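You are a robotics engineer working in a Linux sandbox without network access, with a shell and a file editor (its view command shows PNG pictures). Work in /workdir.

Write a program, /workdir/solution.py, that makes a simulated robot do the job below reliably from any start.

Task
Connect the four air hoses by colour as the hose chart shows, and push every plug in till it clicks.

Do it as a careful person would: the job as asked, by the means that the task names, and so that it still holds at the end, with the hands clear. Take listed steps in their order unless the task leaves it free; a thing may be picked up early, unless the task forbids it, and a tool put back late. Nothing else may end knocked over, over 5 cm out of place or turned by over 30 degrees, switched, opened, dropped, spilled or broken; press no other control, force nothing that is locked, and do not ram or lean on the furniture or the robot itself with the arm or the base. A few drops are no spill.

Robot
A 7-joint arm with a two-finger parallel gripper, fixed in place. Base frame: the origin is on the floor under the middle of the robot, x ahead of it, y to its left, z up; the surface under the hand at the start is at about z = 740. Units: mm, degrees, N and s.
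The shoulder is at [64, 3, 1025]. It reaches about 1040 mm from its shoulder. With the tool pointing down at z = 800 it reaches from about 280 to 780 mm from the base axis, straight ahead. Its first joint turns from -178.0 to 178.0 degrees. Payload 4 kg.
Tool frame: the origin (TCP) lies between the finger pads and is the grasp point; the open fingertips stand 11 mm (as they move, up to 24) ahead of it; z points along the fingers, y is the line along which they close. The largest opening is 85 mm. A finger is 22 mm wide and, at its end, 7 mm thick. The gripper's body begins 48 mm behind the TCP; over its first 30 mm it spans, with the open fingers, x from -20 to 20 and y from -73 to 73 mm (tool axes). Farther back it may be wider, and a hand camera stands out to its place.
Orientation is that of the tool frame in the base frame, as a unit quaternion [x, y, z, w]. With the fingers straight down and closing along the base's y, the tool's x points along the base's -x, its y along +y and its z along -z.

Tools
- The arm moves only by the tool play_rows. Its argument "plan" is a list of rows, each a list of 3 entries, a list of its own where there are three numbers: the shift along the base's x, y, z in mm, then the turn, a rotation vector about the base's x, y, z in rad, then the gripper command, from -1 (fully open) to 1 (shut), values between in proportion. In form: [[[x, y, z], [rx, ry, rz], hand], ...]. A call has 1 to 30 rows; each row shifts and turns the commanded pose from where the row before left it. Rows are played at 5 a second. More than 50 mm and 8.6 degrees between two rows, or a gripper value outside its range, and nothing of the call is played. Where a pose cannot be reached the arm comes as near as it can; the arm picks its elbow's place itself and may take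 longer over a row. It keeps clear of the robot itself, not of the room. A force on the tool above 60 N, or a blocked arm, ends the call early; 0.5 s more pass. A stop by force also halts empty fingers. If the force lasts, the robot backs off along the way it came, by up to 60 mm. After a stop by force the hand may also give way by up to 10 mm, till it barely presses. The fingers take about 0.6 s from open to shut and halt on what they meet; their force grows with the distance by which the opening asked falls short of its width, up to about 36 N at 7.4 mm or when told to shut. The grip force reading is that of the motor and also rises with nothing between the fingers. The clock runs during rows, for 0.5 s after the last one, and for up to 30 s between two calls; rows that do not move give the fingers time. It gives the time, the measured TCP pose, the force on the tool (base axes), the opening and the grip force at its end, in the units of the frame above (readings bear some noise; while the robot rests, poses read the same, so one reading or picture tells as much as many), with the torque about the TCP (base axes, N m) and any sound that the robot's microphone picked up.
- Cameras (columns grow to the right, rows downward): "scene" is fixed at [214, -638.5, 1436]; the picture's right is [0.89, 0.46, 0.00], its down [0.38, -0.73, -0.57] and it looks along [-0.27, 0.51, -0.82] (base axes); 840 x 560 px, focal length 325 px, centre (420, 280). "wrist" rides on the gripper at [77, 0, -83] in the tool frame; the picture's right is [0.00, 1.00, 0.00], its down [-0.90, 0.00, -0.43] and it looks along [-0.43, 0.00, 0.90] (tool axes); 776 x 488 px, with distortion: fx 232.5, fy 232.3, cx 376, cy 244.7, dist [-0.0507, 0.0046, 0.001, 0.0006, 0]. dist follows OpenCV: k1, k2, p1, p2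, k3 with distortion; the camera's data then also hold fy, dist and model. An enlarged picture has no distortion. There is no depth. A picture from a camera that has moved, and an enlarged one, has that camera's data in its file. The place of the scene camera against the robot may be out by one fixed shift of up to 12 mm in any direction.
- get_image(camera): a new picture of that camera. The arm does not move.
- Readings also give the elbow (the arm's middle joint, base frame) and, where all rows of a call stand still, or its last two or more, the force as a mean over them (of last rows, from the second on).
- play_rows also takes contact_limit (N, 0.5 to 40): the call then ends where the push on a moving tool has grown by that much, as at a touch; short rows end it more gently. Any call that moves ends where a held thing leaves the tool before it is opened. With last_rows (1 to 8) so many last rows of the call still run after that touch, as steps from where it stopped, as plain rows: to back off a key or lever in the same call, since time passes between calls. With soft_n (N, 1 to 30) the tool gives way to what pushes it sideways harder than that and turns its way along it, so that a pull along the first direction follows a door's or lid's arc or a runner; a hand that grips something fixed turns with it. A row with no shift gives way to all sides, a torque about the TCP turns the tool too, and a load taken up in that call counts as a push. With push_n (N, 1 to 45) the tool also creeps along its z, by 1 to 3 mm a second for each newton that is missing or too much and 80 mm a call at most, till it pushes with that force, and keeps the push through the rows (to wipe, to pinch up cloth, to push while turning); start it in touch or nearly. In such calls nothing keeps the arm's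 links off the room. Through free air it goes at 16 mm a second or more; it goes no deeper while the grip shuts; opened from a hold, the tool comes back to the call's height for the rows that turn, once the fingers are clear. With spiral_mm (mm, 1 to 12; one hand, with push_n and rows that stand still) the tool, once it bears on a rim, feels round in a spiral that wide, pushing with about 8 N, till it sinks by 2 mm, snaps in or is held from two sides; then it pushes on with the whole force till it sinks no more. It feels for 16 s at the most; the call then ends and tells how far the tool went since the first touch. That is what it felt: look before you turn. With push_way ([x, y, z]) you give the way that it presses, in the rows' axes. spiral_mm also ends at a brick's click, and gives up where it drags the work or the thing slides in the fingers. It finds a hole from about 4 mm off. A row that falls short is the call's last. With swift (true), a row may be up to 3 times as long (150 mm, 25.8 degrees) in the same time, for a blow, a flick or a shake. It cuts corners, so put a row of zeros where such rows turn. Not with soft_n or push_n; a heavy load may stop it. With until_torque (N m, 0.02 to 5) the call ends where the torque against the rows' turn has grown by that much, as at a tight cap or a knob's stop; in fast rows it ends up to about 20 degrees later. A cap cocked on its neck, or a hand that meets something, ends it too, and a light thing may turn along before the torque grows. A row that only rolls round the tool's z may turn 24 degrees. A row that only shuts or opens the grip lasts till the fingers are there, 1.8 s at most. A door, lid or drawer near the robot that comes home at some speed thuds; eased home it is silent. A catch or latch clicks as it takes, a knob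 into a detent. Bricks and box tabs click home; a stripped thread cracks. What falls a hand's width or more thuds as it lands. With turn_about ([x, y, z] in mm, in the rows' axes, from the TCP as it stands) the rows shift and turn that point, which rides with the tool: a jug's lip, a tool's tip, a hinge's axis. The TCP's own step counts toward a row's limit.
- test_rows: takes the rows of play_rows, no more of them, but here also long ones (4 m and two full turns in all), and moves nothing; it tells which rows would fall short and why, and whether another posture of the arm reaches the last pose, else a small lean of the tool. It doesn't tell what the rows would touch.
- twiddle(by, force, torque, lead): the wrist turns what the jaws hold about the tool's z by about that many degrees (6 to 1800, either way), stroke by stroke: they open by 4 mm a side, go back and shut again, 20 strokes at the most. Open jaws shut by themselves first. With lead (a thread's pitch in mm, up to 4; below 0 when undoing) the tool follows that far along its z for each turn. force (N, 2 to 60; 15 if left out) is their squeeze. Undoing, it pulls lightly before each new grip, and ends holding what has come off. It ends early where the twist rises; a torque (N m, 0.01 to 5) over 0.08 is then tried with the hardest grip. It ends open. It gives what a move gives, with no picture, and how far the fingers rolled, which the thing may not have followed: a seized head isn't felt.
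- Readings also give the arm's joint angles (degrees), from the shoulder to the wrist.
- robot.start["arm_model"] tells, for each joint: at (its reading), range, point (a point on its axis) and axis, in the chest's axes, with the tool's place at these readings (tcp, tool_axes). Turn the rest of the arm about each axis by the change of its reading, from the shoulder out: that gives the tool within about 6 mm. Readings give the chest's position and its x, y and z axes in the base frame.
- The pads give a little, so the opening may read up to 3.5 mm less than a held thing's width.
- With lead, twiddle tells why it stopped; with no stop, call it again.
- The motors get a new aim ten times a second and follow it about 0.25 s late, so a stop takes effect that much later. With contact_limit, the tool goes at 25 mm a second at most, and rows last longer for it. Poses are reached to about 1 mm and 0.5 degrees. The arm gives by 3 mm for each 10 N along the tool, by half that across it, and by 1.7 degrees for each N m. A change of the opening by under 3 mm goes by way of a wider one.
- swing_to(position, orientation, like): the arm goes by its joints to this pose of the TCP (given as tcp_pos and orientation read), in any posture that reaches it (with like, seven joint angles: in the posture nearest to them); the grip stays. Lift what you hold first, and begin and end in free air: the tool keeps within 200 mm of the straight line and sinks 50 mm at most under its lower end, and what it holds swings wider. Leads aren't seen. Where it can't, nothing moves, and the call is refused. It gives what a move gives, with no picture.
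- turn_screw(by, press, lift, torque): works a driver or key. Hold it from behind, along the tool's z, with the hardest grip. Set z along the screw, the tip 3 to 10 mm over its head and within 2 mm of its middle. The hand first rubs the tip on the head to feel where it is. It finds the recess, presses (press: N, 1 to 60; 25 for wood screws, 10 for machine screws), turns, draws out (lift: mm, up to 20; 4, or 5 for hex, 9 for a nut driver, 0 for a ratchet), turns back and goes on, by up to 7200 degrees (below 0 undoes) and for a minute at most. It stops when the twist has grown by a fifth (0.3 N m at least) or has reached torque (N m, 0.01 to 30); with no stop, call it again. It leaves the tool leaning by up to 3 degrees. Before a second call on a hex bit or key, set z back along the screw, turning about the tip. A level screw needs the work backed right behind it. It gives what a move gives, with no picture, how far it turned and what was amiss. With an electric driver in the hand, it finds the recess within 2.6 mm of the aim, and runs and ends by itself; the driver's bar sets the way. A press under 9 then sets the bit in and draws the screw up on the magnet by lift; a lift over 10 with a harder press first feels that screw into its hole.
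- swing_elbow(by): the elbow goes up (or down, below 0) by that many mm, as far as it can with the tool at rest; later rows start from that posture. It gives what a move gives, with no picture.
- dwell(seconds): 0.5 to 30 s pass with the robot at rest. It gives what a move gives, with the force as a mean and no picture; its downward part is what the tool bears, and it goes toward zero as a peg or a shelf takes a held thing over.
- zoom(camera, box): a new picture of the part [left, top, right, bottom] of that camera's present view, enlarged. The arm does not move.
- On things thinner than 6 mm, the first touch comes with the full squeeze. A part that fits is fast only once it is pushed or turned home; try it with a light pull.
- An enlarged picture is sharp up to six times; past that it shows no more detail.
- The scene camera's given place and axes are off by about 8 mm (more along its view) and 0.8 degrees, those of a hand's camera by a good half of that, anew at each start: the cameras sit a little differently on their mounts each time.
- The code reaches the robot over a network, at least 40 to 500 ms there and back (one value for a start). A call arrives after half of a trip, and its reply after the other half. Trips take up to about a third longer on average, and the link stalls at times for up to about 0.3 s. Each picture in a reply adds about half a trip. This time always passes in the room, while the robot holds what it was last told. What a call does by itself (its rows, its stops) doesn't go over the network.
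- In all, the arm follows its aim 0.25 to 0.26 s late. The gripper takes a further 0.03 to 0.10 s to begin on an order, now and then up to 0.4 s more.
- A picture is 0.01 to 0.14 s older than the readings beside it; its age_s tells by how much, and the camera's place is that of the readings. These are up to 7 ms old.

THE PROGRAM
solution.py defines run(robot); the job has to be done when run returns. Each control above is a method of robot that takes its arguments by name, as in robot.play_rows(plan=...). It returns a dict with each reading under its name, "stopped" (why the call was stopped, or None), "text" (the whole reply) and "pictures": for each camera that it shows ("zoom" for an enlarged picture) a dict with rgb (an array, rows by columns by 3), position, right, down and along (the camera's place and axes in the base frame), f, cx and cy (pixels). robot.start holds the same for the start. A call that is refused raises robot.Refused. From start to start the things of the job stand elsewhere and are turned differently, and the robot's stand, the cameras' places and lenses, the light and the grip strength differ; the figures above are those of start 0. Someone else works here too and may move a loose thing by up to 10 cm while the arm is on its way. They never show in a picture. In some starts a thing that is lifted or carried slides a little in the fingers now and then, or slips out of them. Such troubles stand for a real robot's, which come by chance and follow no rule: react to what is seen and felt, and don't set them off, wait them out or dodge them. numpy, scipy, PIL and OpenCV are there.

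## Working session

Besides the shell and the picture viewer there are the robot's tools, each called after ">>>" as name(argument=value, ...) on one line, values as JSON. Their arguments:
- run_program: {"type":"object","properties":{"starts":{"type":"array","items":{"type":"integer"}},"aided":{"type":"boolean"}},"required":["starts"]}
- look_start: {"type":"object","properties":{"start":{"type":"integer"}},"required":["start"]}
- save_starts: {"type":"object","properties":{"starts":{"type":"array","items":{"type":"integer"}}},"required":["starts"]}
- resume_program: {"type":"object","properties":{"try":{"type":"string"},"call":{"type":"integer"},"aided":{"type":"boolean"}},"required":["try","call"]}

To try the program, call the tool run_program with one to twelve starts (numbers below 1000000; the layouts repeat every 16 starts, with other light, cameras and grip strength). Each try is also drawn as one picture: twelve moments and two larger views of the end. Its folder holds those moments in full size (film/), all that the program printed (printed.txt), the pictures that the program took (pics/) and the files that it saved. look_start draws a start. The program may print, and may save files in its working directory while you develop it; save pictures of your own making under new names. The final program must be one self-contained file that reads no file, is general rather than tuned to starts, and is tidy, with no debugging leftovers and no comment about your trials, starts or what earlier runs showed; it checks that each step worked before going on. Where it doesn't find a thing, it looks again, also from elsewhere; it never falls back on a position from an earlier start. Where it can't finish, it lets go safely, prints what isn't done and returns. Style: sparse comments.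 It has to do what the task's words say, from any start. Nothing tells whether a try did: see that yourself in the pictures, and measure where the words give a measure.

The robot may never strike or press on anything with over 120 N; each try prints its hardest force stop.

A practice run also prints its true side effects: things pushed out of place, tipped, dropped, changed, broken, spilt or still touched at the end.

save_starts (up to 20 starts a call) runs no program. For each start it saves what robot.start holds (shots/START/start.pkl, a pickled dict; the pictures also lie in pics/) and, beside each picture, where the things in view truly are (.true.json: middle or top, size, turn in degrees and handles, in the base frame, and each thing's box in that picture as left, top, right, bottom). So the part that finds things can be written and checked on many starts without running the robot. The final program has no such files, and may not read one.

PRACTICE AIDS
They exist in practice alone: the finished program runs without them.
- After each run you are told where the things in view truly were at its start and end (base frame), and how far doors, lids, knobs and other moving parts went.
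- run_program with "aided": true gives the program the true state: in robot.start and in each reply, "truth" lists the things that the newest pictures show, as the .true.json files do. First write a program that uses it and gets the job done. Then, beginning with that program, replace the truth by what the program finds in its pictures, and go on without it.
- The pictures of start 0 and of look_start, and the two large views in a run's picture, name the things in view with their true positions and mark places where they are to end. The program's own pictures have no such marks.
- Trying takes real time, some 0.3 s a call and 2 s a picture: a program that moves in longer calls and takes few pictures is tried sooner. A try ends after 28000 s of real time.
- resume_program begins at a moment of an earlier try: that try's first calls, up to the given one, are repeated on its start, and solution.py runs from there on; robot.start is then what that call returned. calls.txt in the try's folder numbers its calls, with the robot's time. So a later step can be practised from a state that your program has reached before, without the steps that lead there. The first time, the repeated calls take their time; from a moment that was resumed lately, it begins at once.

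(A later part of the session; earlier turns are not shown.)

```bash
cd /workdir && cat src/f_work.py
```

```text
class Worker:
    """Does the job, plug by plug."""

    def __init__(self, robot):
        self.mover = Mover(robot)
        self.world = self.mover.world
        self.planner = Planner(self.mover)
        self.links, self.last_seen, self.pops = {}, {}, 0

    def free_ports(self, colour):
        """The rear port comes first: only at the front ones can the hand keep clear of the finished arch."""
        names = [name for name in self.links[colour] if name not in self.world.seated]
        return sorted(names, key=lambda name: -self.world.ports[name] @ self.world.back)

    def look_over(self, place, k, facing=None):
        """Go to the k-th of three places from which to see `place` and the ports."""
        world = self.world
        aim = flat(0.65 * place + 0.35 * world.middle) + UP * (world.table + 30)
        out = world.outward(place)
        way = -UP + (-0.2 * out, 0.15 * out + 0.3 * world.back, 0.15 * out - 0.25 * world.back)[k]
        way += 0.25 * unit(flat(aim - world.shoulder)) * (facing is not None)
        show = [place] * 4 + [place + 70 * heading(a) for a in (0., 90., 180., 270.)]
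        show += [world.ports[name] + 30 * UP for name in "14AD"]
        floor = world.top_near(aim, 500) + 50
        self.mover.look_at(aim, (350, 390, 430, 480), way, facing, floor, np.array(show) if facing is None else None)
        return self.mover.picture()

    def spots(self, view, colour, place, on_blocks=False):
        """Likely loose plugs in a view, the best first."""
        found = plug_spots(view, colour, self.world, colour == "black" and not on_blocks)
        tops = [self.world.ports[n] + UP * h for n in self.world.seated for h in (5, 20, 35)]
        found = [s for s in found if all(angle_between(s.centre - view.pos, t - view.pos) > 1.6 for t in tops)]
        return sorted(found, key=lambda s: dist(s.centre, place) / 1200 - s.score)

    def inspect(self, colour, place, thorough):
        """Trace the hoses round a place from three sides; returns the loose plugs of one colour."""
        world, wanted = self.world, len(self.free_ports(colour))
        for _ in range(2):
            views = [self.look_over(place, 0)]
            spots = self.spots(views[0], colour, place, thorough)
            spots = [s for s in spots if s.score > (0.33 if thorough else 0.48)][:wanted + (3 if thorough else 1)]
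            if not spots and wanted == 2:
                return []
            if thorough or not spots or dist(spots[0].centre, place) < 120:
                break
            place = spots[0].centre
        close = [(spot, []) for spot in spots if dist(spot.centre, place) < 330]
        for k in range(3):
            if k:
                views.append(self.look_over(place, k))
            for spot, zooms in close:
                ray = unit(views[0].pos - spot.centre)
                zooms.append(self.mover.zoom(np.array([spot.centre, spot.centre + 60 * ray]), 42))
        world.traces = {c: trace_hose(views, c, world) for c in COLOURS}
        plugs = [fit_plug(zooms, spot, colour, world) for spot, zooms in close]
        note("inspect", colour, *[tell(world, p) for p in plugs], {c: (len(p), int(p[:, 2].max(initial=0))) for c, p in world.traces.items()})  # dbg
        keep("inspect", dict(colour=colour, place=place, views=[(v.picture, v.hand) for v in views], close=[(tuple(s), [(v.picture, v.hand) for v in z]) for s, z in close], seated=dict(world.seated), joints=self.mover.joints))  # dbg
        for other in COLOURS:
            if other != colour and self.free_ports(other):
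                seen = [s for s in self.spots(views[0], other, place) if s.score > 0.7][:2]
                if seen:
                    self.last_seen[other] = seen[0].centre
                    ends = [s.centre + t * s.axis for s in seen for t in (-21, -16, 16, 21)]
                    world.traces[other] = np.vstack([world.traces[other], ends])
        world.mind_hoses()
        found, own = [], world.traces[colour]
        plugs = [p._replace(score=p.score + 0.06 * (dist(own, p.centre - 36 * p.axis).min(initial=99) < 8)) for p in plugs]
        for plug in sorted(plugs, key=lambda p: -p.score):
            loose = all(dist(plug.centre, world.ports[n] + SEATED * UP) > 12 for n in world.seated)
            if plug.score > LIKELY and loose and all(dist(plug.centre, p.centre) > 12 for p in found):
                found.append(plug)
        return found[:wanted]

    def trace_more(self, place):
        """Add to the traces what the hand hid, by looking with it turned round."""
        facing = bearing(self.mover.pose.R[:, 0]) + 180
        views = [self.look_over(place, k, facing) for k in (2, 1, 0)]
        self.world.traces = {c: np.vstack([points, trace_hose(views, c, self.world)])
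                             for c, points in self.world.traces.items()}
        self.world.mind_hoses()
        keep("more", dict(place=place, views=[(v.picture, v.hand) for v in views]))  # dbg

    def loose_part(self, colour):
        """The course of a hose that is plugged in at one end, from its other end on."""
        anchor = self.world.anchor(colour)
        return [] if anchor is None else hose_line(self.world.traces[colour], anchor)[::-1]

    def find(self, colour):
        """The loose plugs of a colour; none if only the hose that leads to one can be made out."""
        world = self.world
        places = [self.last_seen[colour]] if colour in self.last_seen else []
        places += [flat(world.middle) + UP * world.table + world.right * u + world.back * v
                   for u, v in ((-240, 0), (240, 0), (0, -60), (0, 90), (-380, 0), (380, 0))]
        for thorough, place in itertools.product((False, True), places):
            plugs = self.inspect(colour, place, thorough)
            if 0 < len(plugs) < len(self.free_ports(colour)):
                plugs = max(self.inspect(colour, plugs[0].centre, True), plugs, key=len)
            line = [] if plugs else self.loose_part(colour)
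            if len(line) > 45:
                self.last_seen[colour] = flat(line[0]) + UP * world.table
                plugs = self.inspect(colour, self.last_seen[colour], True)
                if not plugs and len(self.loose_part(colour)) > 45:
                    return []
            if plugs:
                self.last_seen[colour] = np.mean([p.centre for p in plugs], 0)
                return plugs
        raise Trouble(f"no loose {colour} plug was found")

    def look_closely(self, colour, plug):
        """The plug as it shows from just above."""
        view = self.mover.zoom(plug.centre, 40)
        keep("near", dict(colour=colour, plug=tuple(plug), view=(view.picture, view.hand)))  # dbg
        if plug.lead:
            return plug
        patch = Patch(view, plug.centre, colour)
        seen = match_plug([patch], plug, (3, 3, 0, 6, 0))
        moved = seen.centre - plug.centre
        note("near", moved @ axes_of(plug), angle_between(seen.axis, plug.axis), seen.score)  # dbg
        if seen.score < LIKELY - 0.05 or np.linalg.norm(moved) > 10:
            if patch.tint_match(plug.centre[None], plug.axis[None])[0] < 0.3:
                raise Trouble(f"the {colour} plug is no longer where it was")
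            return plug
        # From low behind, the camera tells little about the place along the plug.
        if abs(unit(view.pos - plug.centre) @ plug.axis) > 0.75:
            return seen._replace(centre=seen.centre - plug.axis * (moved @ plug.axis))
        return seen

    def take(self, colour, move):
        """Grip the plug or its hose; returns how it sits in the hand."""
        mover, (down, postures) = self.mover, move.way.approach
        mover.grip(move.opening)
        self.world.mind_hoses()
        mover.travel(down[0], postures[0])
        if mover.follow(down[1:], postures[1:], 2) < len(down) - 1:
            raise Trouble("the hand met something on its way down")
        seen = self.look_closely(colour, move.plug)
        pose = tool_for(move.hold, seen.centre, axes_of(seen))
        mover.glide([shifted(pose, 14 * UP)], 4)
        mover.trim(shifted(pose, 14 * UP), 1.3)
        mover.glide([pose], 3, 3.)
        note("down", mover.pose.p - pose.p, mover.state["stopped"])  # dbg
        if not mover.state["stopped"] and mover.pose.p[2] > pose.p[2] + 0.8:
            mover.glide([pose], 3, 1.)
        if mover.pose.p[2] > pose.p[2] + 2.2:
            raise Trouble("the fingers met something beside the plug")
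        middle = (seen.centre - mover.pose.p) @ mover.pose.R * [1, 0, 1]
        nose = seen.axis @ mover.pose.R * [1, 0, 1]
        mover.grip(0)
        note("width", mover.width, mover.force)  # dbg
        if not self.holds(move):
            raise Trouble(f"the fingers did not close on the {colour} end alone")
        return Pose(middle, frame(nose, move.hold.R[:, 0]))

    def holds(self, move):
        low, high = HOSE_WIDTHS if move.plug.lead else PLUG_WIDTHS
        return low < self.mover.width < high

    def clicked(self, since):
        events = [s for s in self.mover.sounds[since:] if "snap" in s or "click" in s or "pop" in s]
        return bool(events) and "pop" not in events[-1]

    def push(self, force, **options):
        self.mover.call("play_rows", plan=[self.mover.row()] * 8, push_n=force, push_way=[0, 0, -1], **options)
        note("pushed", force, (self.mover.pose.p - self.aim.p) @ self.aim.R, self.mover.force, [self.mover.state.get("heard")], self.mover.state["stopped"], self.mover.width)  # dbg
        if "heard" not in self.mover.state:  # dbg
            view = self.mover.zoom(self.mover.pose.p + 20 * self.mover.pose.R[:, 2], 35)  # dbg
            keep("stuck", view.rgb)  # dbg

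    def insert(self, colour, move, hold):
        mover, yaw = self.mover, aim_of(move.end.R @ move.hold.R)[0]
        seat = self.planner.seat(hold, move.port, yaw)
        self.aim = Pose(seat.p, aimed(yaw, 0))  # dbg
        hover, since = shifted(seat, HOVER * UP), len(mover.sounds)

        def stuck():
            off = mover.pose.p - seat.p
            return not self.clicked(since) and self.holds(move) and abs(off[2]) < 7 and np.hypot(*off[:2]) < 9

        for spiral in (5, 9):
            mover.settle(hover)
            view = mover.zoom(np.array([self.world.ports[move.port], self.world.ports[move.port] + 50 * UP]), 22)  # dbg
            keep("hover", dict(colour=colour, hold=tuple(hold), pose=tuple(mover.pose), name=move.port, width=mover.width, view=(view.picture, view.hand)))  # dbg
            note("hover", mover.pose.p - hover.p)  # dbg
            mover.glide([shifted(seat, 4 * UP)], 4, 2.)
            note("touch", (mover.pose.p - seat.p) @ aimed(yaw, 0), mover.force)  # dbg
            self.push(14, spiral_mm=spiral)
            if stuck():
                self.push(20)
            if self.clicked(since):
                self.world.plug_in(move.port, colour)
                note("SEATED", move.port)  # dbg
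                return
            mover.glide([shifted(mover.pose, UP * (hover.p[2] - mover.pose.p[2]))], 15, 5.)
            if not self.holds(move):
                break
        raise Trouble(f"the {colour} plug did not click into port {move.port}")

    def lay(self, pose):
        """Lower what is held from just above the table till it lies."""
        self.mover.glide([shifted(pose, -10.5 * UP)], 2.5, 2.)

    def climb_out(self, firsts):
        """Rise till no hose can still hang on the hand; false if something holds it."""
        mover, world, best = self.mover, self.world, None
        height = max(world.top_near(mover.pose.p, 250) + 50, world.middle[2] + (ARCH + 30) * bool(world.seated))
        for k, (first, upright) in enumerate(itertools.product(firsts, (0, 1))):
            poses = self.planner.way_up(mover.pose, height, upright, first)
            room = world.gap(placed(hand_model(26), stacked(poses))).min()
            run = mover.track(poses, mover.joints, 6)
            cost = k + (run[1] if run else 100) + 50 * (room < 1)
            if best is None or cost < best[0]:
                best = cost, poses, run and run[0]
        return mover.follow(best[1], best[2], 3) == len(best[1])

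    def unhook(self, twirl):
        """Give way to a hose that pulls on the hand, then turn and move out from under it."""
        mover = self.mover
        pull = mover.force
        note("UNHOOK", pull, mover.state["wrist_torque"], mover.state["stopped"], mover.pose.p)  # dbg
        keep("hook", [mover.picture().rgb, mover.call("get_image", camera="scene")["pictures"]["scene"]["rgb"]])  # dbg
        if np.linalg.norm(pull) > 1.8:
            slack = shifted(mover.pose, 45 * unit(pull))
            lever = np.cross(pull, mover.state["wrist_torque"])
            clear = Pose(slack.p - 50 * unit(flat(lever)), turn(UP, twirl) @ slack.R)
            poses = between(mover.pose, slack) + between(slack, clear)
            free = self.world.gap(placed(hand_model(26), stacked(poses))).min(1) > 5
            mover.follow(poses[:int(np.cumprod(free).sum())], None, 2)

    def withdraw(self, from_port):
        """Let go and get the hand out into free air."""
        mover = self.mover
        # A laid plug may turn crosswise; a wide opening keeps it from wedging.
        roomy = self.world.gap(placed(hand_model(48), mover.pose), table=False).min() > 3
        mover.grip(48 if roomy and not from_port else 26)
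        firsts = [-d * mover.pose.R[:, 2] for d in (40, 25)] if from_port else [30 * UP]
        for twirl in (0, 90, -170, -80, 170, 0):
            if self.climb_out(firsts):
                break
            self.unhook(twirl)
            firsts = [10 * UP]
        else:
            mover.glide([mover.arm.reachable(shifted(mover.pose, 200 * UP))], 20)
        if mover.opening > 28:
            mover.grip(28)

    def perform(self, colour, move):
        """Take a hose's end to its port or resting place; if that fails, lay it back."""
        mover, way, back, at_port = self.mover, move.way, [], False
        note("PLAN", colour, move.port, "cost", move.cost, "lean", round(np.degrees(np.arcsin(move.hold.R[2, 2]))), "flip", int(np.sign(move.hold.R[0, 2])), "lead", move.plug.lead, "from", tell(self.world, move.plug), "to", tell(self.world, Plug(move.end.p + move.end.R @ move.hold.p, (move.end.R @ move.hold.R)[:, 0 if move.port else 2])), "easy", round(move.easy), "top", round(max(q.p[2] for q in way.poses) - self.world.middle[2]))  # dbg
        try:
            hold = self.take(colour, move)
            back = [shifted(mover.pose, 10 * UP)]
            passed = mover.follow(way.poses, way.postures, 6)
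            back = way.poses[1:passed][::-1] + back
            if not self.holds(move):
                self.last_seen[colour] = flat(mover.pose.p) + UP * self.world.table
                raise Trouble(f"the {colour} end slipped in the fingers")
            if passed < len(way.poses):
                raise Trouble(f"the {colour} end was held up on its way")
            if move.port:
                self.insert(colour, move, hold)
                self.planner.laid, at_port = [], True
            else:
                self.lay(move.end)
                self.last_seen[colour] = move.end.p
                self.planner.laid.append(Plug(move.end.p, move.end.R @ move.hold.R[:, 2]))
        except Trouble:
            self.planner.failed.append((move.plug.centre, move.hold.R[:, 2]))
            if move.port and len(back) > 1 and self.holds(move):
                self.planner.jammed.append((move.port, aim_of(move.end.R @ move.hold.R)[0]))
            if back and mover.width > HOSE_WIDTHS[0] and mover.pursue(back, 6):
                self.lay(back[-1])
                self.last_seen[colour] = move.plug.centre
            raise
        finally:
            self.withdraw(at_port)

    def holds_on_hose(self, colour, plug):
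        """Places where a hose can be gripped near a loose plug, or near its loose end if that is hidden."""
        def course():
            if plug is None:
                return self.loose_part(colour)[6:]
            return hose_line(self.world.traces[colour], plug.centre + FERRULE_END * plug.axis)

        if len(course()) < (64 if plug is None else 40):
            self.trace_more(self.last_seen[colour])
        holds = hose_holds(course(), self.world.traces[colour], self.world)
        if plug is not None and plug.centre[2] < self.world.table + 12:
            axis = unit(flat(plug.axis))
            centre = flat(plug.centre) - 38 * axis
            holds.append(Plug(centre + UP * (self.world.floor_under(centre, 16) + 6.8), axis, lead=38.))
        return holds

    def choose_shift(self, colour, plug, others, seats):
        """The best way to move a loose end into the open, by its plug or else by its hose; None if there is none."""
        planner, port = self.planner, self.world.ports[self.free_ports(colour)[-1]]
        places = plug and planner.resting_places(colour, plug, others, port, seats)
        move = plug and planner.shift(colour, [plug], places)
        if move is None or move.cost > 8:
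            holds = self.holds_on_hose(colour, plug)
            if holds and not plug:
                places = planner.resting_places(colour, holds[0], others, port, seats)
            other = planner.shift(colour, holds, places)
            note("shift", move and move.cost, "drag", other and other.cost)  # dbg
            if other and (move is None or other.cost + 1 < move.cost):
                return other
        return move

    def first_shift(self, colour, plugs, wanted, seats):
        """A shift for the first of the wanted plugs that allows one."""
        for plug in wanted:
            move = self.choose_shift(colour, plug, [p for p in plugs if p is not plug], seats)
            if move:
                return move

    def clearing_move(self, colour, plugs, seats, least_room):
        """While both ends are loose: a shift that gives one plug open space and the other some room, if needed."""
        if len(self.free_ports(colour)) < 2 or len(self.planner.laid) > 2:
            return None
        ranked = self.world.hemmed_in(plugs)
        if self.world.room_at(ranked[-1].centre) >= IN_THE_OPEN:
            ranked = [plug for plug in ranked if self.world.room_at(plug.centre) < least_room]
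        return self.first_shift(colour, plugs, ranked, seats)

    def advance(self, colour):
        """Put an end of the hose into its port, or lay it where that gets easier."""
        snapshot(self)  # dbg
        plugs, names = self.find(colour), self.free_ports(colour)
        seats = self.planner.seats(colour, names[0])
        move = self.clearing_move(colour, plugs, seats, 0)
        if move is None:
            move, least = self.planner.direct(colour, plugs, names, seats)
            least += 3 * len(self.planner.laid)
            if move is None or move.cost > least + 7:
                other = self.first_shift(colour, plugs, self.world.hemmed_in(plugs) or [None], seats)
                note("direct", move and move.cost, "least", least, "shift", other and other.cost)  # dbg
                if other and (move is None or other.cost + least + 2 < move.cost):
                    move = other
        if move is None:
            raise Trouble(f"the {colour} plug cannot be reached")
        self.perform(colour, move)

    def clear(self, colour):
        """Draw a hose's plugs away from the blocks before other hoses arch over them."""
        self.planner.laid = []
        for _ in range(4):
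            snapshot(self)  # dbg
            try:
                plugs = self.find(colour)
                seats = self.planner.seats(colour, self.free_ports(colour)[0])
                move = self.clearing_move(colour, plugs, seats, 45)
                if move is None:
                    return
                self.perform(colour, move)
                if len(plugs) == 2 and all(self.world.room_at(p.centre) >= 45 or dist(p.centre, move.plug.centre) < 1 for p in plugs):
                    return
            except Trouble as trouble:
                note("TROUBLE", trouble)  # dbg
                continue

    def connect(self, colour, left):
        """Work on a hose till only `left` of its ends are loose."""
        self.planner.laid = []
        for _ in range(12 - 5 * left):
            if len(self.free_ports(colour)) <= left:
                return
            try:
                self.advance(colour)
            except Trouble as trouble:
                note("TROUBLE", trouble)  # dbg
                pass
            if sum("pop" in sound for sound in self.mover.sounds) > self.pops:
                self.check_ports()

    def check_ports(self):
        """Look at the ports from several sides; one that shows no plug counts as free again."""
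        world, mover = self.world, self.mover
        pops = sum("pop" in sound for sound in mover.sounds)
        shown, ports = dict.fromkeys(world.seated, -1.), np.array(list(world.ports.values()))
        for onward, aside in ((0.5, 0.3), (0.5, -0.45), (0.8, 0), (0.1, 0.6), (0.1, -0.6)):
            doubtful = [name for name in shown if shown[name] < 0.42]
            if not doubtful:
                break
            try:
                mover.look_at(world.middle, (280, 330, 380, 430), onward * world.back + aside * world.right - UP, None,
                              world.top_near(world.middle, 400) + 50, ports)
            except Trouble:
                continue
            for name in doubtful:
                centre = world.ports[name] + SEATED * UP
                view = mover.zoom(centre, 45)
                if view.sees(centre + np.outer([-8, 0, 8], UP)[None]).all():
                    match = Patch(view, centre, world.seated[name]).tint_match(centre[None], -UP[None])[0]
                    shown[name] = max(shown[name], match, 0)
        note("CHECK", {n: round(float(v), 2) for n, v in shown.items()})  # dbg
        for name, match in shown.items():
            if 0 <= match < (0.42 if pops > self.pops else 0.15):
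                self.last_seen[world.seated.pop(name)] = flat(world.middle) + UP * world.table
        self.pops = pops

    def work(self):
        self.mover.grip(28)
        self.links = survey(self.mover)
        keep("world", dict(ports=self.world.ports, back=self.world.back, chart=self.world.chart, mount=self.mover.mount, links=self.links))  # dbg
        self.connect_all()

    def connect_all(self):
        """Short spans are finished first; the long ones then pass over them."""
        order = sorted(COLOURS, key=lambda c: dist(*(self.world.ports[name] for name in self.links[c])) // 20)
        for colour in order[2:]:
            if len(self.free_ports(colour)) == 2:
                self.clear(colour)
        for _ in range(3):
            for colour, left in zip(order + order[2:], (0, 0, 1, 1, 0, 0)):
                self.connect(colour, left)
            self.check_ports()
            if len(self.world.seated) == len(self.world.ports):
                return


def run(robot):
    worker = Worker(robot)
    try:
        worker.work()
    except Trouble as trouble:
        print("Stopped:", trouble)
    if not worker.links:
        print("Not done: no hose is connected.")
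    for colour in worker.links:
        for name in worker.free_ports(colour):
            print(f"Not done: the {colour} hose is not plugged into port {name}.")
```

```bash
cd /workdir && cat src/d_sight.py && cat dev/brief.py dev/debug.py dev/build.py && python3 dev/build.py dev && python3 -c "import ast;ast.parse(open('solution.py').read())" && ls runs | tail -20
```

```text
def tint_map(rgb, colour, table):
    """Like colourness; black also takes in its grey glare, judged against the `table` pixels."""
    if colour != "black" or table.sum() < 50:
        return colourness(rgb, colour)
    ground, light = np.median(rgb[table], 0) + 8, rgb.astype(np.float32) + 8
    bluer = light[..., 2] / light[..., 0] * ground[0] / ground[2]
    glare = colourness(rgb, colour, 0.75 * ground.max()) * ramp(bluer, 1.06, 1.15)
    return np.maximum(colourness(rgb, colour, 0.47 * ground.max()), glare).astype(np.float32)


def plug_spots(view, colour, world, hide_blocks):
    """Rough plugs of this colour that the view shows, as if they lay on the table."""
    points = grid(flat(world.middle) + UP * (world.table + 8), world.right, world.back, 700, 420, 1.5)
    shown = view.sees(points, world.chart_boxes[:1] + world.boxes * hide_blocks)
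    tint = tint_map(view.cut(points), colour, shown & (dist(points, world.middle) < 330))
    tint = np.where(shown, tint, np.float32(0.25 if colour == "black" else 0))
    x, y = np.meshgrid(np.arange(-15, 16) * 1.5, np.arange(15, -16, -1) * 1.5)
    angles, scores = np.arange(0, 180, 15.), []
    for a in np.radians(angles):
        s, t = abs(x * np.cos(a) + y * np.sin(a)), abs(y * np.cos(a) - x * np.sin(a))
        inside = (s < 11) & (t < 6.5)
        around = ((s < 12) & (t > 10) & (t < 15)) | ((s > 15) & (s < 21) & (t < 9))
        kernel = inside / inside.sum() - 1.2 * around / around.sum()
        scores.append(cv2.filter2D(tint, -1, kernel.astype(np.float32)))
    score, angle = np.max(scores, 0), angles[np.argmax(scores, 0)]
    spots = []
    for r, c in zip(*peaks(score, 11, 0.33)):
        if all(dist(points[r, c], s.centre) > 12 for s in spots):
            spots.append(Plug(points[r, c], turn(UP, angle[r, c]) @ world.right, 0., score[r, c]))
    return spots


class Patch:
    """The part of a view round a plug, made ready for matching a model to it."""

    STEP, HALF = 0.25, 55.

    def __init__(self, view, centre, colour):
        self.eye, self.range = view.pos, dist(centre, view.pos)
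        self.axes = frame(centre - view.pos, view.axes[:, 0])
        points = grid(centre, self.axes[:, 0], -self.axes[:, 1], self.HALF, self.HALF, self.STEP)
        rgb = view.cut(points)
        self.shown = cv2.erode(view.sees(points).astype(np.float32), np.ones((7, 7)))
        self.tint = cv2.GaussianBlur(tint_map(rgb, colour, self.shown > 0), (0, 0), 0.8 / self.STEP)
        self.edges = []
        for blur in (1.1, 0.4):
            t = edge_tensor(rgb, blur / self.STEP)
            crest = cv2.dilate(t[..., 2], np.ones((int(3 * blur / self.STEP) | 1,) * 2))
            self.edges.append(t[..., :2] / (crest + (0.05 * self.STEP / blur) ** 2)[..., None])

    def locate(self, points):
        c = (points - self.eye) @ self.axes
        return (c[..., :2] * self.range / c[..., 2:] + self.HALF) / self.STEP

    def tint_match(self, centre, axis):
        side = unit(np.cross(axis, self.eye - centre))
        marks = np.array([(s, t, 1 / 9) for s in (-9, 0, 9) for t in (-5.5, 0, 5.5)]
                         + [(s, t, -1 / 10) for s in (-8, 0, 8) for t in (-11, 11)]
                         + [(s, t, -1 / 10) for s in (-18, 18) for t in (-6.5, 6.5)]
                         + [(s, 0, w) for s, w in ((-28, 0.15), (-33, 0.1), (30, -0.15), (35, -0.1))])
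        uv = self.locate(centre[:, None] + marks[:, :1] * axis[:, None] + marks[:, 1:2] * side[:, None])
        shown = sample(self.shown, uv)
        return (sample(self.tint, uv) * shown + 0.4 * (1 - shown) * (marks[:, 2] > 0)) @ marks[:, 2]

    def edge_match(self, centre, axis, roll, free, level):
        sight = unit(self.eye - centre)[:, None]
        centre, axis = centre[:, None], axis[:, None]
        level_side = unit(np.cross(axis, free))
        a = np.radians(roll[:, None] + 60 * np.arange(6))[..., None]
        corner = np.cos(a) * level_side + np.sin(a) * np.cross(level_side, axis)
        following = np.roll(corner, -1, 1)
        front = np.sum((corner + following) * sight, -1) > 0
        towards = np.sum(axis * sight, -1)
        side = unit(np.cross(axis, sight))
        marks = []
        for s in (-9, -3, 3, 9):
            other = np.roll(front, 1, 1)
            marks.append((centre + s * axis + HEX_CORNER * corner, axis, (front ^ other) + 0.35 * (front & other)))
        for end in (-1, 1):
            other = end * towards > 0
            marks.append((centre + end * HEX_HALF * axis + HEX_CORNER * (corner + following) / 2,
                          following - corner, (front ^ other) + 0.7 * (front & other)))
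        slant = np.sqrt(1 - towards ** 2) / np.maximum(abs(towards), 0.01)
        for tip, radius in ((NOSE_END, NOSE_RADIUS), (FERRULE_END, FERRULE_RADIUS)):
            nearer, stem = tip * towards > 0, abs(tip) - HEX_HALF
            for s, t in itertools.product((2, 6), (-1, 1)):
                marks.append((centre + (tip - s * np.sign(tip)) * axis + t * radius * side, axis,
                              0.7 * (nearer | ((stem - s) * slant > HEX_FLAT))))
            rim = np.cross(side, axis) * (radius * np.sign(-tip * towards))[..., None]
            marks.append((centre + tip * axis + rim, side, nearer | (stem * slant + radius > HEX_FLAT)))
        points = np.concatenate([m[0] for m in marks], 1)
        ways = np.concatenate([np.broadcast_to(m[1], m[0].shape) for m in marks], 1)
        weight = np.concatenate([np.broadcast_to(m[2], m[0].shape[:2]) for m in marks], 1)
        uv = self.locate(points)
        d = unit(self.locate(points + 0.1 * ways) - uv)
        t, shown = sample(self.edges[level], uv), sample(self.shown, uv)
        value = t[..., 0] * (d[..., 1] ** 2 - d[..., 0] ** 2) - 2 * t[..., 1] * d[..., 0] * d[..., 1]
        return np.sum((value * shown + 0.25 * (1 - shown)) * weight, 1) / weight.sum(1)


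def climb(worth, spread, rounds, rng):
    """Search round zero for the highest worth, narrowing the spread round by round."""
    mean, cover = np.zeros(len(spread)), np.diag(np.square(spread))
    best, top = mean, -np.inf
    for _ in range(rounds):
        x = np.vstack([best, rng.multivariate_normal(mean, cover, 260)])
        value = worth(x)
        elite = x[np.argsort(-value)[:26]]
        best, top = elite[0], value.max()
        mean, cover = elite.mean(0), 0.75 * np.cov(elite.T) + 0.25 * cover
    return best, top


def match_plug(patches, guess, spread):
    """Match the plug's model to the patches.

    `spread` is how far it may be off: along and across its axis, along the first line of sight
    (mm), in heading and in slope (degrees).
    """
    rng, ray = np.random.default_rng(0), unit(patches[0].eye - guess.centre)
    side = unit(np.cross(guess.free, guess.axis))

    def moved(x):
        centre = guess.centre + x[:, :3] @ np.array([guess.axis, side, ray])
        axis = unit(guess.axis + np.radians(x[:, 3:5]) @ np.array([side, np.cross(guess.axis, side)]))
        return centre, axis, guess.roll + x[:, 5]

    def worth(x, level, share):
        centre, axis, roll = moved(x)
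        match = [p.edge_match(centre, axis, roll, guess.free, level) + share * p.tint_match(centre, axis) for p in patches]
        return np.mean(match, 0) / (1 + share) + 0.012 * np.cos(np.radians(6 * x[:, 5]))

    best = climb(lambda x: worth(x, 0, 1), [*spread, 25], 9, rng)[0]
    x = best + np.array([[0, t, 0, 0, 0, roll] for t in np.linspace(-1, 1, 21) * spread[1] for roll in range(-30, 30, 5)])
    best = x[worth(x, 1, 0.3).argmax()]
    more, score = climb(lambda x: worth(best + x, 1, 0.3), [*np.minimum(spread, [0.5, 0.4, 1.5, 2, 4]), 6], 8, rng)
    return Plug(*(v[0] for v in moved((best + more)[None])), score, guess.free)


def fit_plug(views, spot, colour, world):
    """The plug at a spot, lying on the table or, if the views show so, raised above it."""
    patches = [Patch(view, spot.centre, colour) for view in views]
    ray = patches[0].eye - spot.centre
    ray /= ray[2]
    low = spot.centre + ray * (world.table + HEX_FLAT - spot.centre[2])
    ends = [Plug(low, sign * unit(flat(spot.axis))) for sign in (1, -1)]
    lying = max((match_plug(patches, end, (3, 3, 0, 12, 0)) for end in ends), key=lambda p: p.score)
    if len(views) == 1:
        return lying
    tries = [(patches, lying._replace(centre=lying.centre + 2 * ray))]
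    if lying.score < SURE:
        tries += [(patches, Plug(lying.centre + 6 * ray, unit(sign * lying.axis - 0.35 * UP))) for sign in (1, -1)]
        centres = low + np.arange(4, 150, 1.5)[:, None] * ray
        shown = [sample(tint_map(v.rgb, colour, v.unhidden() > 0), v.project(centres[:, None] + np.linspace(
            -7, 7, 5)[:, None] * spot.axis)).mean(1) for v in views[1:]]
        centre = centres[ndimage.gaussian_filter1d(np.mean(shown, 0), 2).argmax()]
        patches = [Patch(view, centre, colour) for view in views]
        tries += [(patches, Plug(centre, unit(end.axis + slope * UP))) for end in ends for slope in (0, -0.7, 0.7)]
    raised = max((match_plug(*args, (2, 2, 4, 8, 14)) for args in tries), key=lambda p: p.score)
    higher = raised.centre[2] > world.table + HEX_FLAT + (4 if lying.score >= SURE else 1.5)
    return raised if higher and raised.score > lying.score + 0.03 else lying


def hose_mask(view, colour):
    """The pixels that show a hose of this colour."""
    disc = cv2.getStructuringElement(cv2.MORPH_ELLIPSE, (15, 15))
    if colour == "black":
        light = view.rgb.max(2).astype(np.float32) + 8
        tinted = np.max([excess(view.rgb, c) for c in COLOURS[:3]], 0) > 0.17
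        return (light < 0.66 * cv2.morphologyEx(light, cv2.MORPH_CLOSE, disc)) & ~tinted & (light < 125)
    more = cv2.GaussianBlur(excess(view.rgb, colour), (0, 0), 0.6)
    return (more > 0.1) & (cv2.morphologyEx(more, cv2.MORPH_TOPHAT, disc) > 0.11)


def trace_hose(views, colour, world):
    """Points in space at which the views agree on a hose of this colour."""
    masks = [hose_mask(view, colour) for view in views]
    clear = [view.unhidden(world.chart_boxes[:1]) for view in views]
    apart = [cv2.distanceTransform((~mask).astype(np.uint8), cv2.DIST_L2, 3) for mask in masks]
    heights, found = world.table + np.arange(2, 330, 2.), [np.zeros((0, 3))]
    for i, view in enumerate(views):
        inside = cv2.distanceTransform((masks[i] & (clear[i] > 0)).astype(np.uint8), cv2.DIST_L2, 3)
        rows, cols = np.nonzero((inside > 0) & (inside >= cv2.dilate(inside, np.ones((3, 3))) - 0.4))
        rays = view.rays(np.column_stack([cols, rows]))
        rays = rays[rays[:, 2] < -0.3][::1 + len(rows) // 5000]
        if not len(rays):
            continue
        points = view.pos + rays[:, None] * ((heights - view.pos[2]) / rays[:, 2:])[..., None]
        misfit, witnesses = np.zeros(points.shape[:2]), 0
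        for j in set(range(len(views))) - {i}:
            uv = views[j].project(points)
            shown = (sample(clear[j], uv) > 0) & (views[j].depth(points) > 60)
            misfit += np.where(shown, np.minimum(sample(apart[j], uv), 6), 1.4)
            witnesses = witnesses + shown
        misfit += 9 * (witnesses == 0) + (heights > world.table + 8) * 0.7 + (heights - world.table) / 900
        points = points[np.arange(len(points)), misfit.argmin(1)]
        sure = np.take_along_axis(witnesses, misfit.argmin(1)[:, None], 1)[:, 0] > 1
        found.append(points[(misfit.min(1) < 2.6) & (sure | (points[:, 2] < world.table + 8))])
    points = np.vstack(found)
    points = points[dist(flat(points), flat(world.middle)) < 650]
    solid = world.gap(np.column_stack([points, np.zeros(len(points))]), table=False)
    points = points[solid > (9 if colour == "black" else 0)]
    if not len(points):
        return points
    tree = cKDTree(points)
    _, part = connected_components(tree.sparse_distance_matrix(tree, 10), directed=False)
    parts = [points[part == k] for k in np.flatnonzero(np.bincount(part) >= 8)]
    parts = [p for p in parts if p[:, 2].min() < world.table + 125]
    if colour == "black":
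        parts = [p for p in parts if p[:, 2].min() < world.table + 12 or np.ptp(p, axis=0).max() > 45]
    return np.vstack([points[:0]] + parts)


def hose_line(points, start):
    """The course of a traced hose from one of its ends, in steps of 5 mm."""
    nodes = np.vstack([start, np.unique(np.round(points / 4), axis=0) * 4])
    hops = dist(nodes[:, None], nodes)
    cost, before = dijkstra(hops * (1 + hops / 12) * (hops < 75), indices=0, return_predecessors=True)
    length, shown = np.zeros(len(nodes)), np.zeros(len(nodes))
    for i in np.argsort(cost)[1:np.isfinite(cost).sum()]:
        hop = hops[i, before[i]]
        length[i], shown[i] = length[before[i]] + hop, shown[before[i]] + min(hop, 20 - 0.5 * hop)
    path = [int(np.argmax(shown * (length < 520)))]
    while path[-1]:
        path.append(before[path[-1]])
    marks = np.arange(0, length[path[0]] + 1, 5.)
    line = np.column_stack([np.interp(marks, length[path[::-1]], x) for x in nodes[path[::-1]].T])
    return ndimage.gaussian_filter1d(line, 1.2, axis=0, mode="nearest")


def hose_holds(line, points, world):
    """Places to take hold of a hose whose line begins at its loose plug."""
    holds = []
    for i in (5, 8, 11, 14, 18, 22, 27, 32, 38, 44):
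        if i + 3 < len(line) and np.sum(dist(points, line[i]) < 7) >= 4:
            axis, floor = unit(line[i - 3] - line[i + 3]), world.floor_under(line[i], 16)
            if line[i, 2] < floor + 9:
                axis = unit(flat(axis))
            if abs(axis[2]) < 0.8 and line[i, 2] > floor - 4:
                centre = np.r_[line[i, :2], max(line[i, 2] - 6, floor + 6.8)]
                holds.append(Plug(centre, axis, lead=5. * i - FERRULE_END))
    return holds
import sys,re
# brief.py [-a] dirs : condensed log; repeated trouble cycles are folded
for d in sys.argv[1:]:
    d,_,rng=d.partition(':');lo,hi=(map(int,rng.split('-')) if rng else (0,9999))
    print('==',d);out=[]
    for l in open(d+'/log.txt'):
        m=re.match(r'\[(\d+)\]',l)
        if m and not lo<=int(m[1])<=hi: continue
        if re.search(r'labels|chart|hover|touch|\] down .*None|\] width 1[3-6]|\] near|SEATED|calibration',l): continue
        l=re.sub(r"\{'red.*",'',l.strip());l=re.sub(r'stopped in row \d+: ','',l);l=re.sub(r'; the commanded pose (now lies.*?got|is now the measured one)','',l)
        l=l.replace('the force on the tool changed by as much as was asked','LIMIT').replace('it sank and bears again, or is held from two sides','SANK').replace('|0.00)',')').replace(' lead 0.0','').replace(',-0','').replace(',0|','|').replace(',0)',')').replace('inspect','I').replace(' flip ','/').replace('lean ','')
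        l=re.sub(r' +',' ',l);l=re.sub(r' \([^)]*\|0\.[0-3]\d\)','',l)
        m=re.match(r"\[\d+\] pushed 14 \[(.*?)\] \[.*\] \['snap'\] SANK ([\d.]+)",l)
        if m and 'PLAN' in out[-1]: out[-1]+=' OK['+' '.join('%.0f'%float(x) for x in m[1].split())+']';continue
        if 'PLAN' in l and out and ' I ' in out[-1]: out.pop()
        out.append(l[:190])
    last={}
    for l in out:
        k=re.sub(r'[-\d.]+','',l)
        if not('PLAN' in l or 'pushed' in l):
            last[k]=last.get(k,0)+1
            if last[k]>2: continue
        else: last={}
        print(l)


import pickle, time, os
np.set_printoptions(precision=2, suppress=True, linewidth=220)
_log = None
VERBOSE = False
_t0 = time.time()
_n = [0]
def note(*a):
    global _log
    if _log is None:
        import sys
        _log = sys.stdout if os.environ.get('OFFLINE') else open('log.txt', 'w')
    print('[%d]' % _n[0], *[round(float(x), 2) if isinstance(x, (float, np.floating)) else x for x in a], file=_log, flush=True)
def trace(control, args, r):
    _n[0] += 1
    with open('trace.txt', 'a') as f:
        a = {k: (len(v) if k == 'plan' else v) for k, v in args.items() if k not in ('position', 'orientation', 'like')}
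        ex = {k[:20]: str(v)[:70] for k, v in r.items() if k not in ('stopped', 'text', 'time_s', 'tcp_pos', 'orientation', 'contact_force', 'wrist_torque', 'width', 'gripper_force', 'joint angles', 'elbow', "joints allow a turn about the tool's z of", 'chest position', 'chest axes', 'truth', 'pictures', 'taken')}
        print(_n[0], '%.0f' % (time.time() - _t0), control, a, r.get('time_s'), r.get('tcp_pos'), r.get('contact_force'), r.get('width'), np.round(r.get('joint angles', [])).astype(int), ex, file=f)
    if r.get('truth') and r.get('pictures'):
        pickle.dump(r['truth'], open('truth%03d.pkl' % _n[0], 'wb'))
    if 'pop' in str(r.get('heard', '')) or 'thud' in str(r.get('heard', '')): note('HEARD', r['heard'])
def keep(name, obj):
    try: pickle.dump(obj, open('%s_%03d.pkl' % (name, _n[0]), 'wb'))
    except Exception as e: note('keep failed', e)
def snapshot(worker):
    m = worker.mover
    def plain(o): return {k: v for k, v in vars(o).items() if k not in ('mover', 'world', 'planner', 'robot', 'arm', 'hoses', 'start', 'lens', 'state', 'aim')}
    keep('snap', dict(worker=plain(worker), world=plain(worker.world), mover=plain(m), failed=worker.planner.failed, planner=plain(worker.planner), state={k: v for k, v in m.state.items() if k != 'pictures'}))
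    if not os.path.exists('start.pkl'): pickle.dump(m.start, open('start.pkl', 'wb'))
class _Shim:
    def __init__(self, robot, start): self._r, self.start = robot, start
    def __getattr__(self, k): return getattr(self._r, k)
def restore(robot, path):
    d = pickle.load(open(path, 'rb'))
    w = Worker(_Shim(robot, pickle.load(open(os.path.dirname(path) + '/start.pkl', 'rb'))))
    vars(w).update(d['worker']); vars(w.world).update(d['world']); vars(w.mover).update(d['mover']); w.mover.state = d['state']; w.planner.failed = d['failed']; vars(w.planner).update(d.get('planner', {}))
    w.world.mind_hoses()
    _n[0] = int(path[-7:-4])
    return w
def tell(world, p):
    d = p.centre - world.ports['1']
    return '(%.0f,%.0f,%.0f|%.0f,%.0f|%.2f)' % (d @ world.right, d @ world.back, p.centre[2] - world.table, wrap(bearing(p.axis) - bearing(world.right)), np.degrees(np.arcsin(p.axis[2])), p.score)
_run = run
def guarded(f):
    try: f()
    except Exception as e:
        import traceback
        note('CRASH', traceback.format_exc()); print('CRASH', repr(e))
def run(robot): guarded(lambda: _run(robot))
import sys,glob,re
# build.py final | dev [extra files]
mode=sys.argv[1]
src=''.join(open(f).read() for f in sorted(glob.glob('/workdir/src/*.py')))
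if mode=='final':
    src=''.join(l for l in src.splitlines(True) if not l.rstrip().endswith('# dbg'))
    src=re.sub(r'except Trouble as trouble:\n(\s+)(continue|pass)',r'except Trouble:\n\1\2',src)
    open('/workdir/solution.py','w').write(src)
else:
    src+=open('/workdir/dev/debug.py').read()
    open('/workdir/dev/sol.py','w').write(src)
    for f in sys.argv[2:]: src+='\n\n'+open(f).read()
    open('/workdir/solution.py','w').write(src)
compile(src,'solution.py','exec')
013_start1
013_start12
013_start3
013_start5
014_start0
014_start1
014_start10
014_start15
014_start2
014_start3
014_start5
014_start8
015_start0
015_start1
015_start10
015_start15
015_start2
015_start3
015_start5
015_start8
```

>>> run_program(starts=[0,2,3,5,8,10], aided=true)

```text
start 0: the program ran to its end; ended at 1675 s after 594 calls; force stops 0; side effects: none; picture: runs/016_start0/film.png
truly, at the start (base frame, mm): blue air hose middle [580.0, -82.0, 743.0]; blue hose plug middle [516.0, -185.0, 747.0], turned 56.0 degrees; blue hose plug middle [558.0, -201.0, 747.0], turned 77.0 degrees; red air hose middle [586.0, -14.0, 744.0]; red hose plug middle [480.0, -72.0, 747.0], turned 113.0 degrees; red hose plug middle [509.0, -107.0, 747.0], turned -156.0 degrees; green air hose middle [99.0, -559.0, 743.0]; green hose plug middle [89.0, -439.0, 747.0], turned 92.0 degrees; green hose plug middle [133.0, -444.0, 747.0], turned 29.0 degrees; black air hose middle [150.0, -646.0, 752.0]; black hose plug middle [185.0, -531.0, 747.0], turned 160.0 degrees; black hose plug middle [217.0, -548.0, 747.0], turned 151.0 degrees
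truly, at the end (base frame, mm): blue air hose middle [372.0, -347.0, 795.0]; blue hose plug middle [286.0, -328.0, 807.0], turned -120.0 degrees; blue hose plug middle [505.0, -335.0, 808.0], turned -121.0 degrees; red air hose middle [494.0, -284.0, 819.0]; red hose plug middle [417.0, -197.0, 807.0], turned 31.0 degrees; red hose plug middle [462.0, -377.0, 808.0], turned 170.0 degrees; green air hose middle [338.0, -441.0, 810.0]; green hose plug middle [244.0, -370.0, 808.0], turned 59.0 degrees; green hose plug middle [420.0, -420.0, 807.0], turned 6.0 degrees; black air hose middle [416.0, -349.0, 862.0]; black hose plug middle [373.0, -240.0, 807.0], turned 79.0 degrees; black hose plug middle [377.0, -462.0, 808.0], turned -47.0 degrees

start 2: the program ran to its end; ended at 1742 s after 712 calls; force stops 0; side effects: none; picture: runs/016_start2/film.png
truly, at the start (base frame, mm): blue air hose middle [652.0, -292.0, 743.0]; blue hose plug middle [531.0, -297.0, 747.0], turned 14.0 degrees; blue hose plug middle [542.0, -341.0, 747.0], turned 13.0 degrees; red air hose middle [521.0, -185.0, 743.0]; red hose plug middle [416.0, -244.0, 747.0], turned 66.0 degrees; red hose plug middle [445.0, -279.0, 747.0], turned 34.0 degrees; green air hose middle [81.0, -565.0, 743.0]; green hose plug middle [110.0, -448.0, 747.0], turned 64.0 degrees; green hose plug middle [151.0, -466.0, 747.0], turned 31.0 degrees; black air hose middle [196.0, -708.0, 743.0]; black hose plug middle [247.0, -599.0, 747.0], turned 52.0 degrees; black hose plug middle [284.0, -626.0, 747.0], turned 20.0 degrees; hose chart middle [579.0, -637.0, 873.0], turned -145.0 degrees
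truly, at the end (base frame, mm): blue air hose middle [358.0, -470.0, 854.0]; blue hose plug middle [469.0, -441.0, 807.0], turned 56.0 degrees; blue hose plug middle [250.0, -434.0, 807.0], turned -150.0 degrees; red air hose middle [359.0, -413.0, 814.0]; red hose plug middle [427.0, -483.0, 807.0], turned 30.0 degrees; red hose plug middle [381.0, -303.0, 807.0], turned 141.0 degrees; green air hose middle [313.0, -443.0, 828.0]; green hose plug middle [384.0, -526.0, 807.0], turned 59.0 degrees; green hose plug middle [208.0, -477.0, 807.0], turned -39.0 degrees; black air hose middle [375.0, -437.0, 860.0]; black hose plug middle [338.0, -346.0, 808.0], turned -20.0 degrees; black hose plug middle [342.0, -569.0, 807.0], turned -158.0 degrees

start 3: the program ran to its end; ended at 2917 s after 1079 calls; force stops 0; side effects: none; picture: runs/016_start3/film.png
truly, at the start (base frame, mm): blue air hose middle [711.0, -323.0, 743.0]; blue hose plug middle [596.0, -355.0, 747.0], turned 27.0 degrees; blue hose plug middle [615.0, -396.0, 747.0], turned 27.0 degrees; red air hose middle [598.0, -222.0, 743.0]; red hose plug middle [495.0, -284.0, 747.0], turned 67.0 degrees; red hose plug middle [525.0, -317.0, 747.0], turned 39.0 degrees; green air hose middle [22.0, -701.0, 743.0]; green hose plug middle [127.0, -642.0, 747.0], turned 17.0 degrees; green hose plug middle [141.0, -685.0, 747.0], turned -16.0 degrees; black air hose middle [70.0, -550.0, 743.0]; black hose plug middle [182.0, -505.0, 747.0], turned 9.0 degrees; black hose plug middle [191.0, -549.0, 747.0], turned -23.0 degrees
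truly, at the end (base frame, mm): blue air hose middle [375.0, -529.0, 849.0]; blue hose plug middle [286.0, -470.0, 807.0], turned -112.0 degrees; blue hose plug middle [504.0, -477.0, 807.0], turned 79.0 degrees; red air hose middle [499.0, -412.0, 849.0]; red hose plug middle [417.0, -339.0, 809.0], turned 32.0 degrees; red hose plug middle [463.0, -519.0, 807.0], turned 173.0 degrees; green air hose middle [330.0, -547.0, 802.0]; green hose plug middle [420.0, -561.0, 807.0], turned 22.0 degrees; green hose plug middle [243.0, -512.0, 807.0], turned -78.0 degrees; black air hose middle [347.0, -467.0, 837.0]; black hose plug middle [377.0, -604.0, 808.0], turned 29.0 degrees; black hose plug middle [373.0, -381.0, 808.0], turned -160.0 degrees; hose chart middle [661.0, -577.0, 873.0], turned -131.0 degrees

start 5: the program ran to its end; ended at 1889 s after 655 calls; force stops 0; side effects: none; picture: runs/016_start5/film.png
truly, at the start (base frame, mm): blue air hose middle [537.0, 265.0, 743.0]; blue hose plug middle [545.0, 144.0, 747.0], turned 91.0 degrees; blue hose plug middle [588.0, 156.0, 747.0], turned 114.0 degrees; red air hose middle [457.0, 209.0, 743.0]; red hose plug middle [391.0, 109.0, 747.0], turned 94.0 degrees; red hose plug middle [432.0, 91.0, 747.0], turned 62.0 degrees; green air hose middle [508.0, -375.0, 743.0]; green hose plug middle [424.0, -302.0, 747.0], turned 70.0 degrees; green hose plug middle [453.0, -260.0, 747.0], turned 105.0 degrees; black air hose middle [482.0, -481.0, 743.0]; black hose plug middle [440.0, -367.0, 747.0], turned 54.0 degrees; black hose plug middle [498.0, -359.0, 747.0], turned -82.0 degrees; hose chart middle [733.0, -226.0, 873.0], turned -104.0 degrees
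truly, at the end (base frame, mm): blue air hose middle [501.0, -156.0, 851.0]; blue hose plug middle [544.0, -30.0, 808.0], turned 130.0 degrees; blue hose plug middle [384.0, -179.0, 807.0], turned 68.0 degrees; red air hose middle [452.0, -91.0, 805.0]; red hose plug middle [544.0, -90.0, 807.0], turned 40.0 degrees; red hose plug middle [384.0, 4.0, 808.0], turned 148.0 degrees; green air hose middle [458.0, -187.0, 804.0]; green hose plug middle [384.0, -240.0, 808.0], turned -155.0 degrees; green hose plug middle [544.0, -150.0, 807.0], turned 89.0 degrees; black air hose middle [497.0, -81.0, 870.0]; black hose plug middle [385.0, -54.0, 807.0], turned -19.0 degrees; black hose plug middle [544.0, -210.0, 807.0], turned 113.0 degrees; hose chart middle [733.0, -226.0, 873.0], turned -104.0 degrees

start 8: the program ran to its end; ended at 2877 s after 1149 calls; force stops 0; side effects: none; picture: runs/016_start8/film.png
truly, at the start (base frame, mm): blue air hose middle [606.0, -189.0, 743.0]; blue hose plug middle [554.0, -298.0, 747.0], turned -151.0 degrees; blue hose plug middle [598.0, -309.0, 747.0], turned 88.0 degrees; red air hose middle [667.0, -109.0, 744.0]; red hose plug middle [545.0, -114.0, 747.0], turned 93.0 degrees; red hose plug middle [560.0, -160.0, 747.0], turned -168.0 degrees; green air hose middle [93.0, -560.0, 743.0]; green hose plug middle [186.0, -483.0, 747.0], turned 27.0 degrees; green hose plug middle [208.0, -523.0, 747.0], turned -6.0 degrees; black air hose middle [175.0, -658.0, 743.0]; black hose plug middle [275.0, -591.0, 747.0], turned 21.0 degrees; black hose plug middle [293.0, -632.0, 747.0], turned -12.0 degrees
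truly, at the end (base frame, mm): blue air hose middle [464.0, -413.0, 855.0]; blue hose plug middle [575.0, -406.0, 810.0], turned -59.0 degrees; blue hose plug middle [356.0, -399.0, 807.0], turned 40.0 degrees; red air hose middle [569.0, -342.0, 804.0]; red hose plug middle [487.0, -268.0, 808.0], turned 42.0 degrees; red hose plug middle [534.0, -448.0, 807.0], turned 172.0 degrees; green air hose middle [406.0, -520.0, 821.0]; green hose plug middle [313.0, -441.0, 807.0], turned 51.0 degrees; green hose plug middle [490.0, -491.0, 807.0], turned -40.0 degrees; black air hose middle [484.0, -421.0, 864.0]; black hose plug middle [445.0, -311.0, 807.0], turned 41.0 degrees; black hose plug middle [448.0, -533.0, 807.0], turned -22.0 degrees; hose chart middle [723.0, -497.0, 873.0], turned -130.0 degrees

start 10: the program ran to its end; ended at 1533 s after 588 calls; force stops 0; side effects: none; picture: runs/016_start10/film.png
truly, at the start (base frame, mm): blue air hose middle [804.0, -292.0, 743.0]; blue hose plug middle [687.0, -323.0, 747.0], turned 27.0 degrees; blue hose plug middle [707.0, -363.0, 747.0], turned 26.0 degrees; red air hose middle [680.0, -121.0, 743.0]; red hose plug middle [592.0, -203.0, 747.0], turned 79.0 degrees; red hose plug middle [628.0, -229.0, 747.0], turned 51.0 degrees; green air hose middle [191.0, -509.0, 743.0]; green hose plug middle [268.0, -416.0, 747.0], turned 38.0 degrees; green hose plug middle [296.0, -451.0, 747.0], turned 5.0 degrees; black air hose middle [324.0, -717.0, 743.0]; black hose plug middle [365.0, -604.0, 747.0], turned 57.0 degrees; black hose plug middle [404.0, -627.0, 747.0], turned 25.0 degrees
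truly, at the end (base frame, mm): blue air hose middle [507.0, -433.0, 802.0]; blue hose plug middle [391.0, -434.0, 807.0], turned 123.0 degrees; blue hose plug middle [611.0, -441.0, 807.0], turned 158.0 degrees; red air hose middle [497.0, -412.0, 815.0]; red hose plug middle [569.0, -483.0, 807.0], turned 57.0 degrees; red hose plug middle [522.0, -303.0, 808.0], turned 147.0 degrees; green air hose middle [457.0, -459.0, 814.0]; green hose plug middle [526.0, -526.0, 808.0], turned 35.0 degrees; green hose plug middle [349.0, -476.0, 807.0], turned -79.0 degrees; black air hose middle [531.0, -457.0, 846.0]; black hose plug middle [483.0, -569.0, 807.0], turned -159.0 degrees; black hose plug middle [479.0, -346.0, 807.0], turned -67.0 degrees
```

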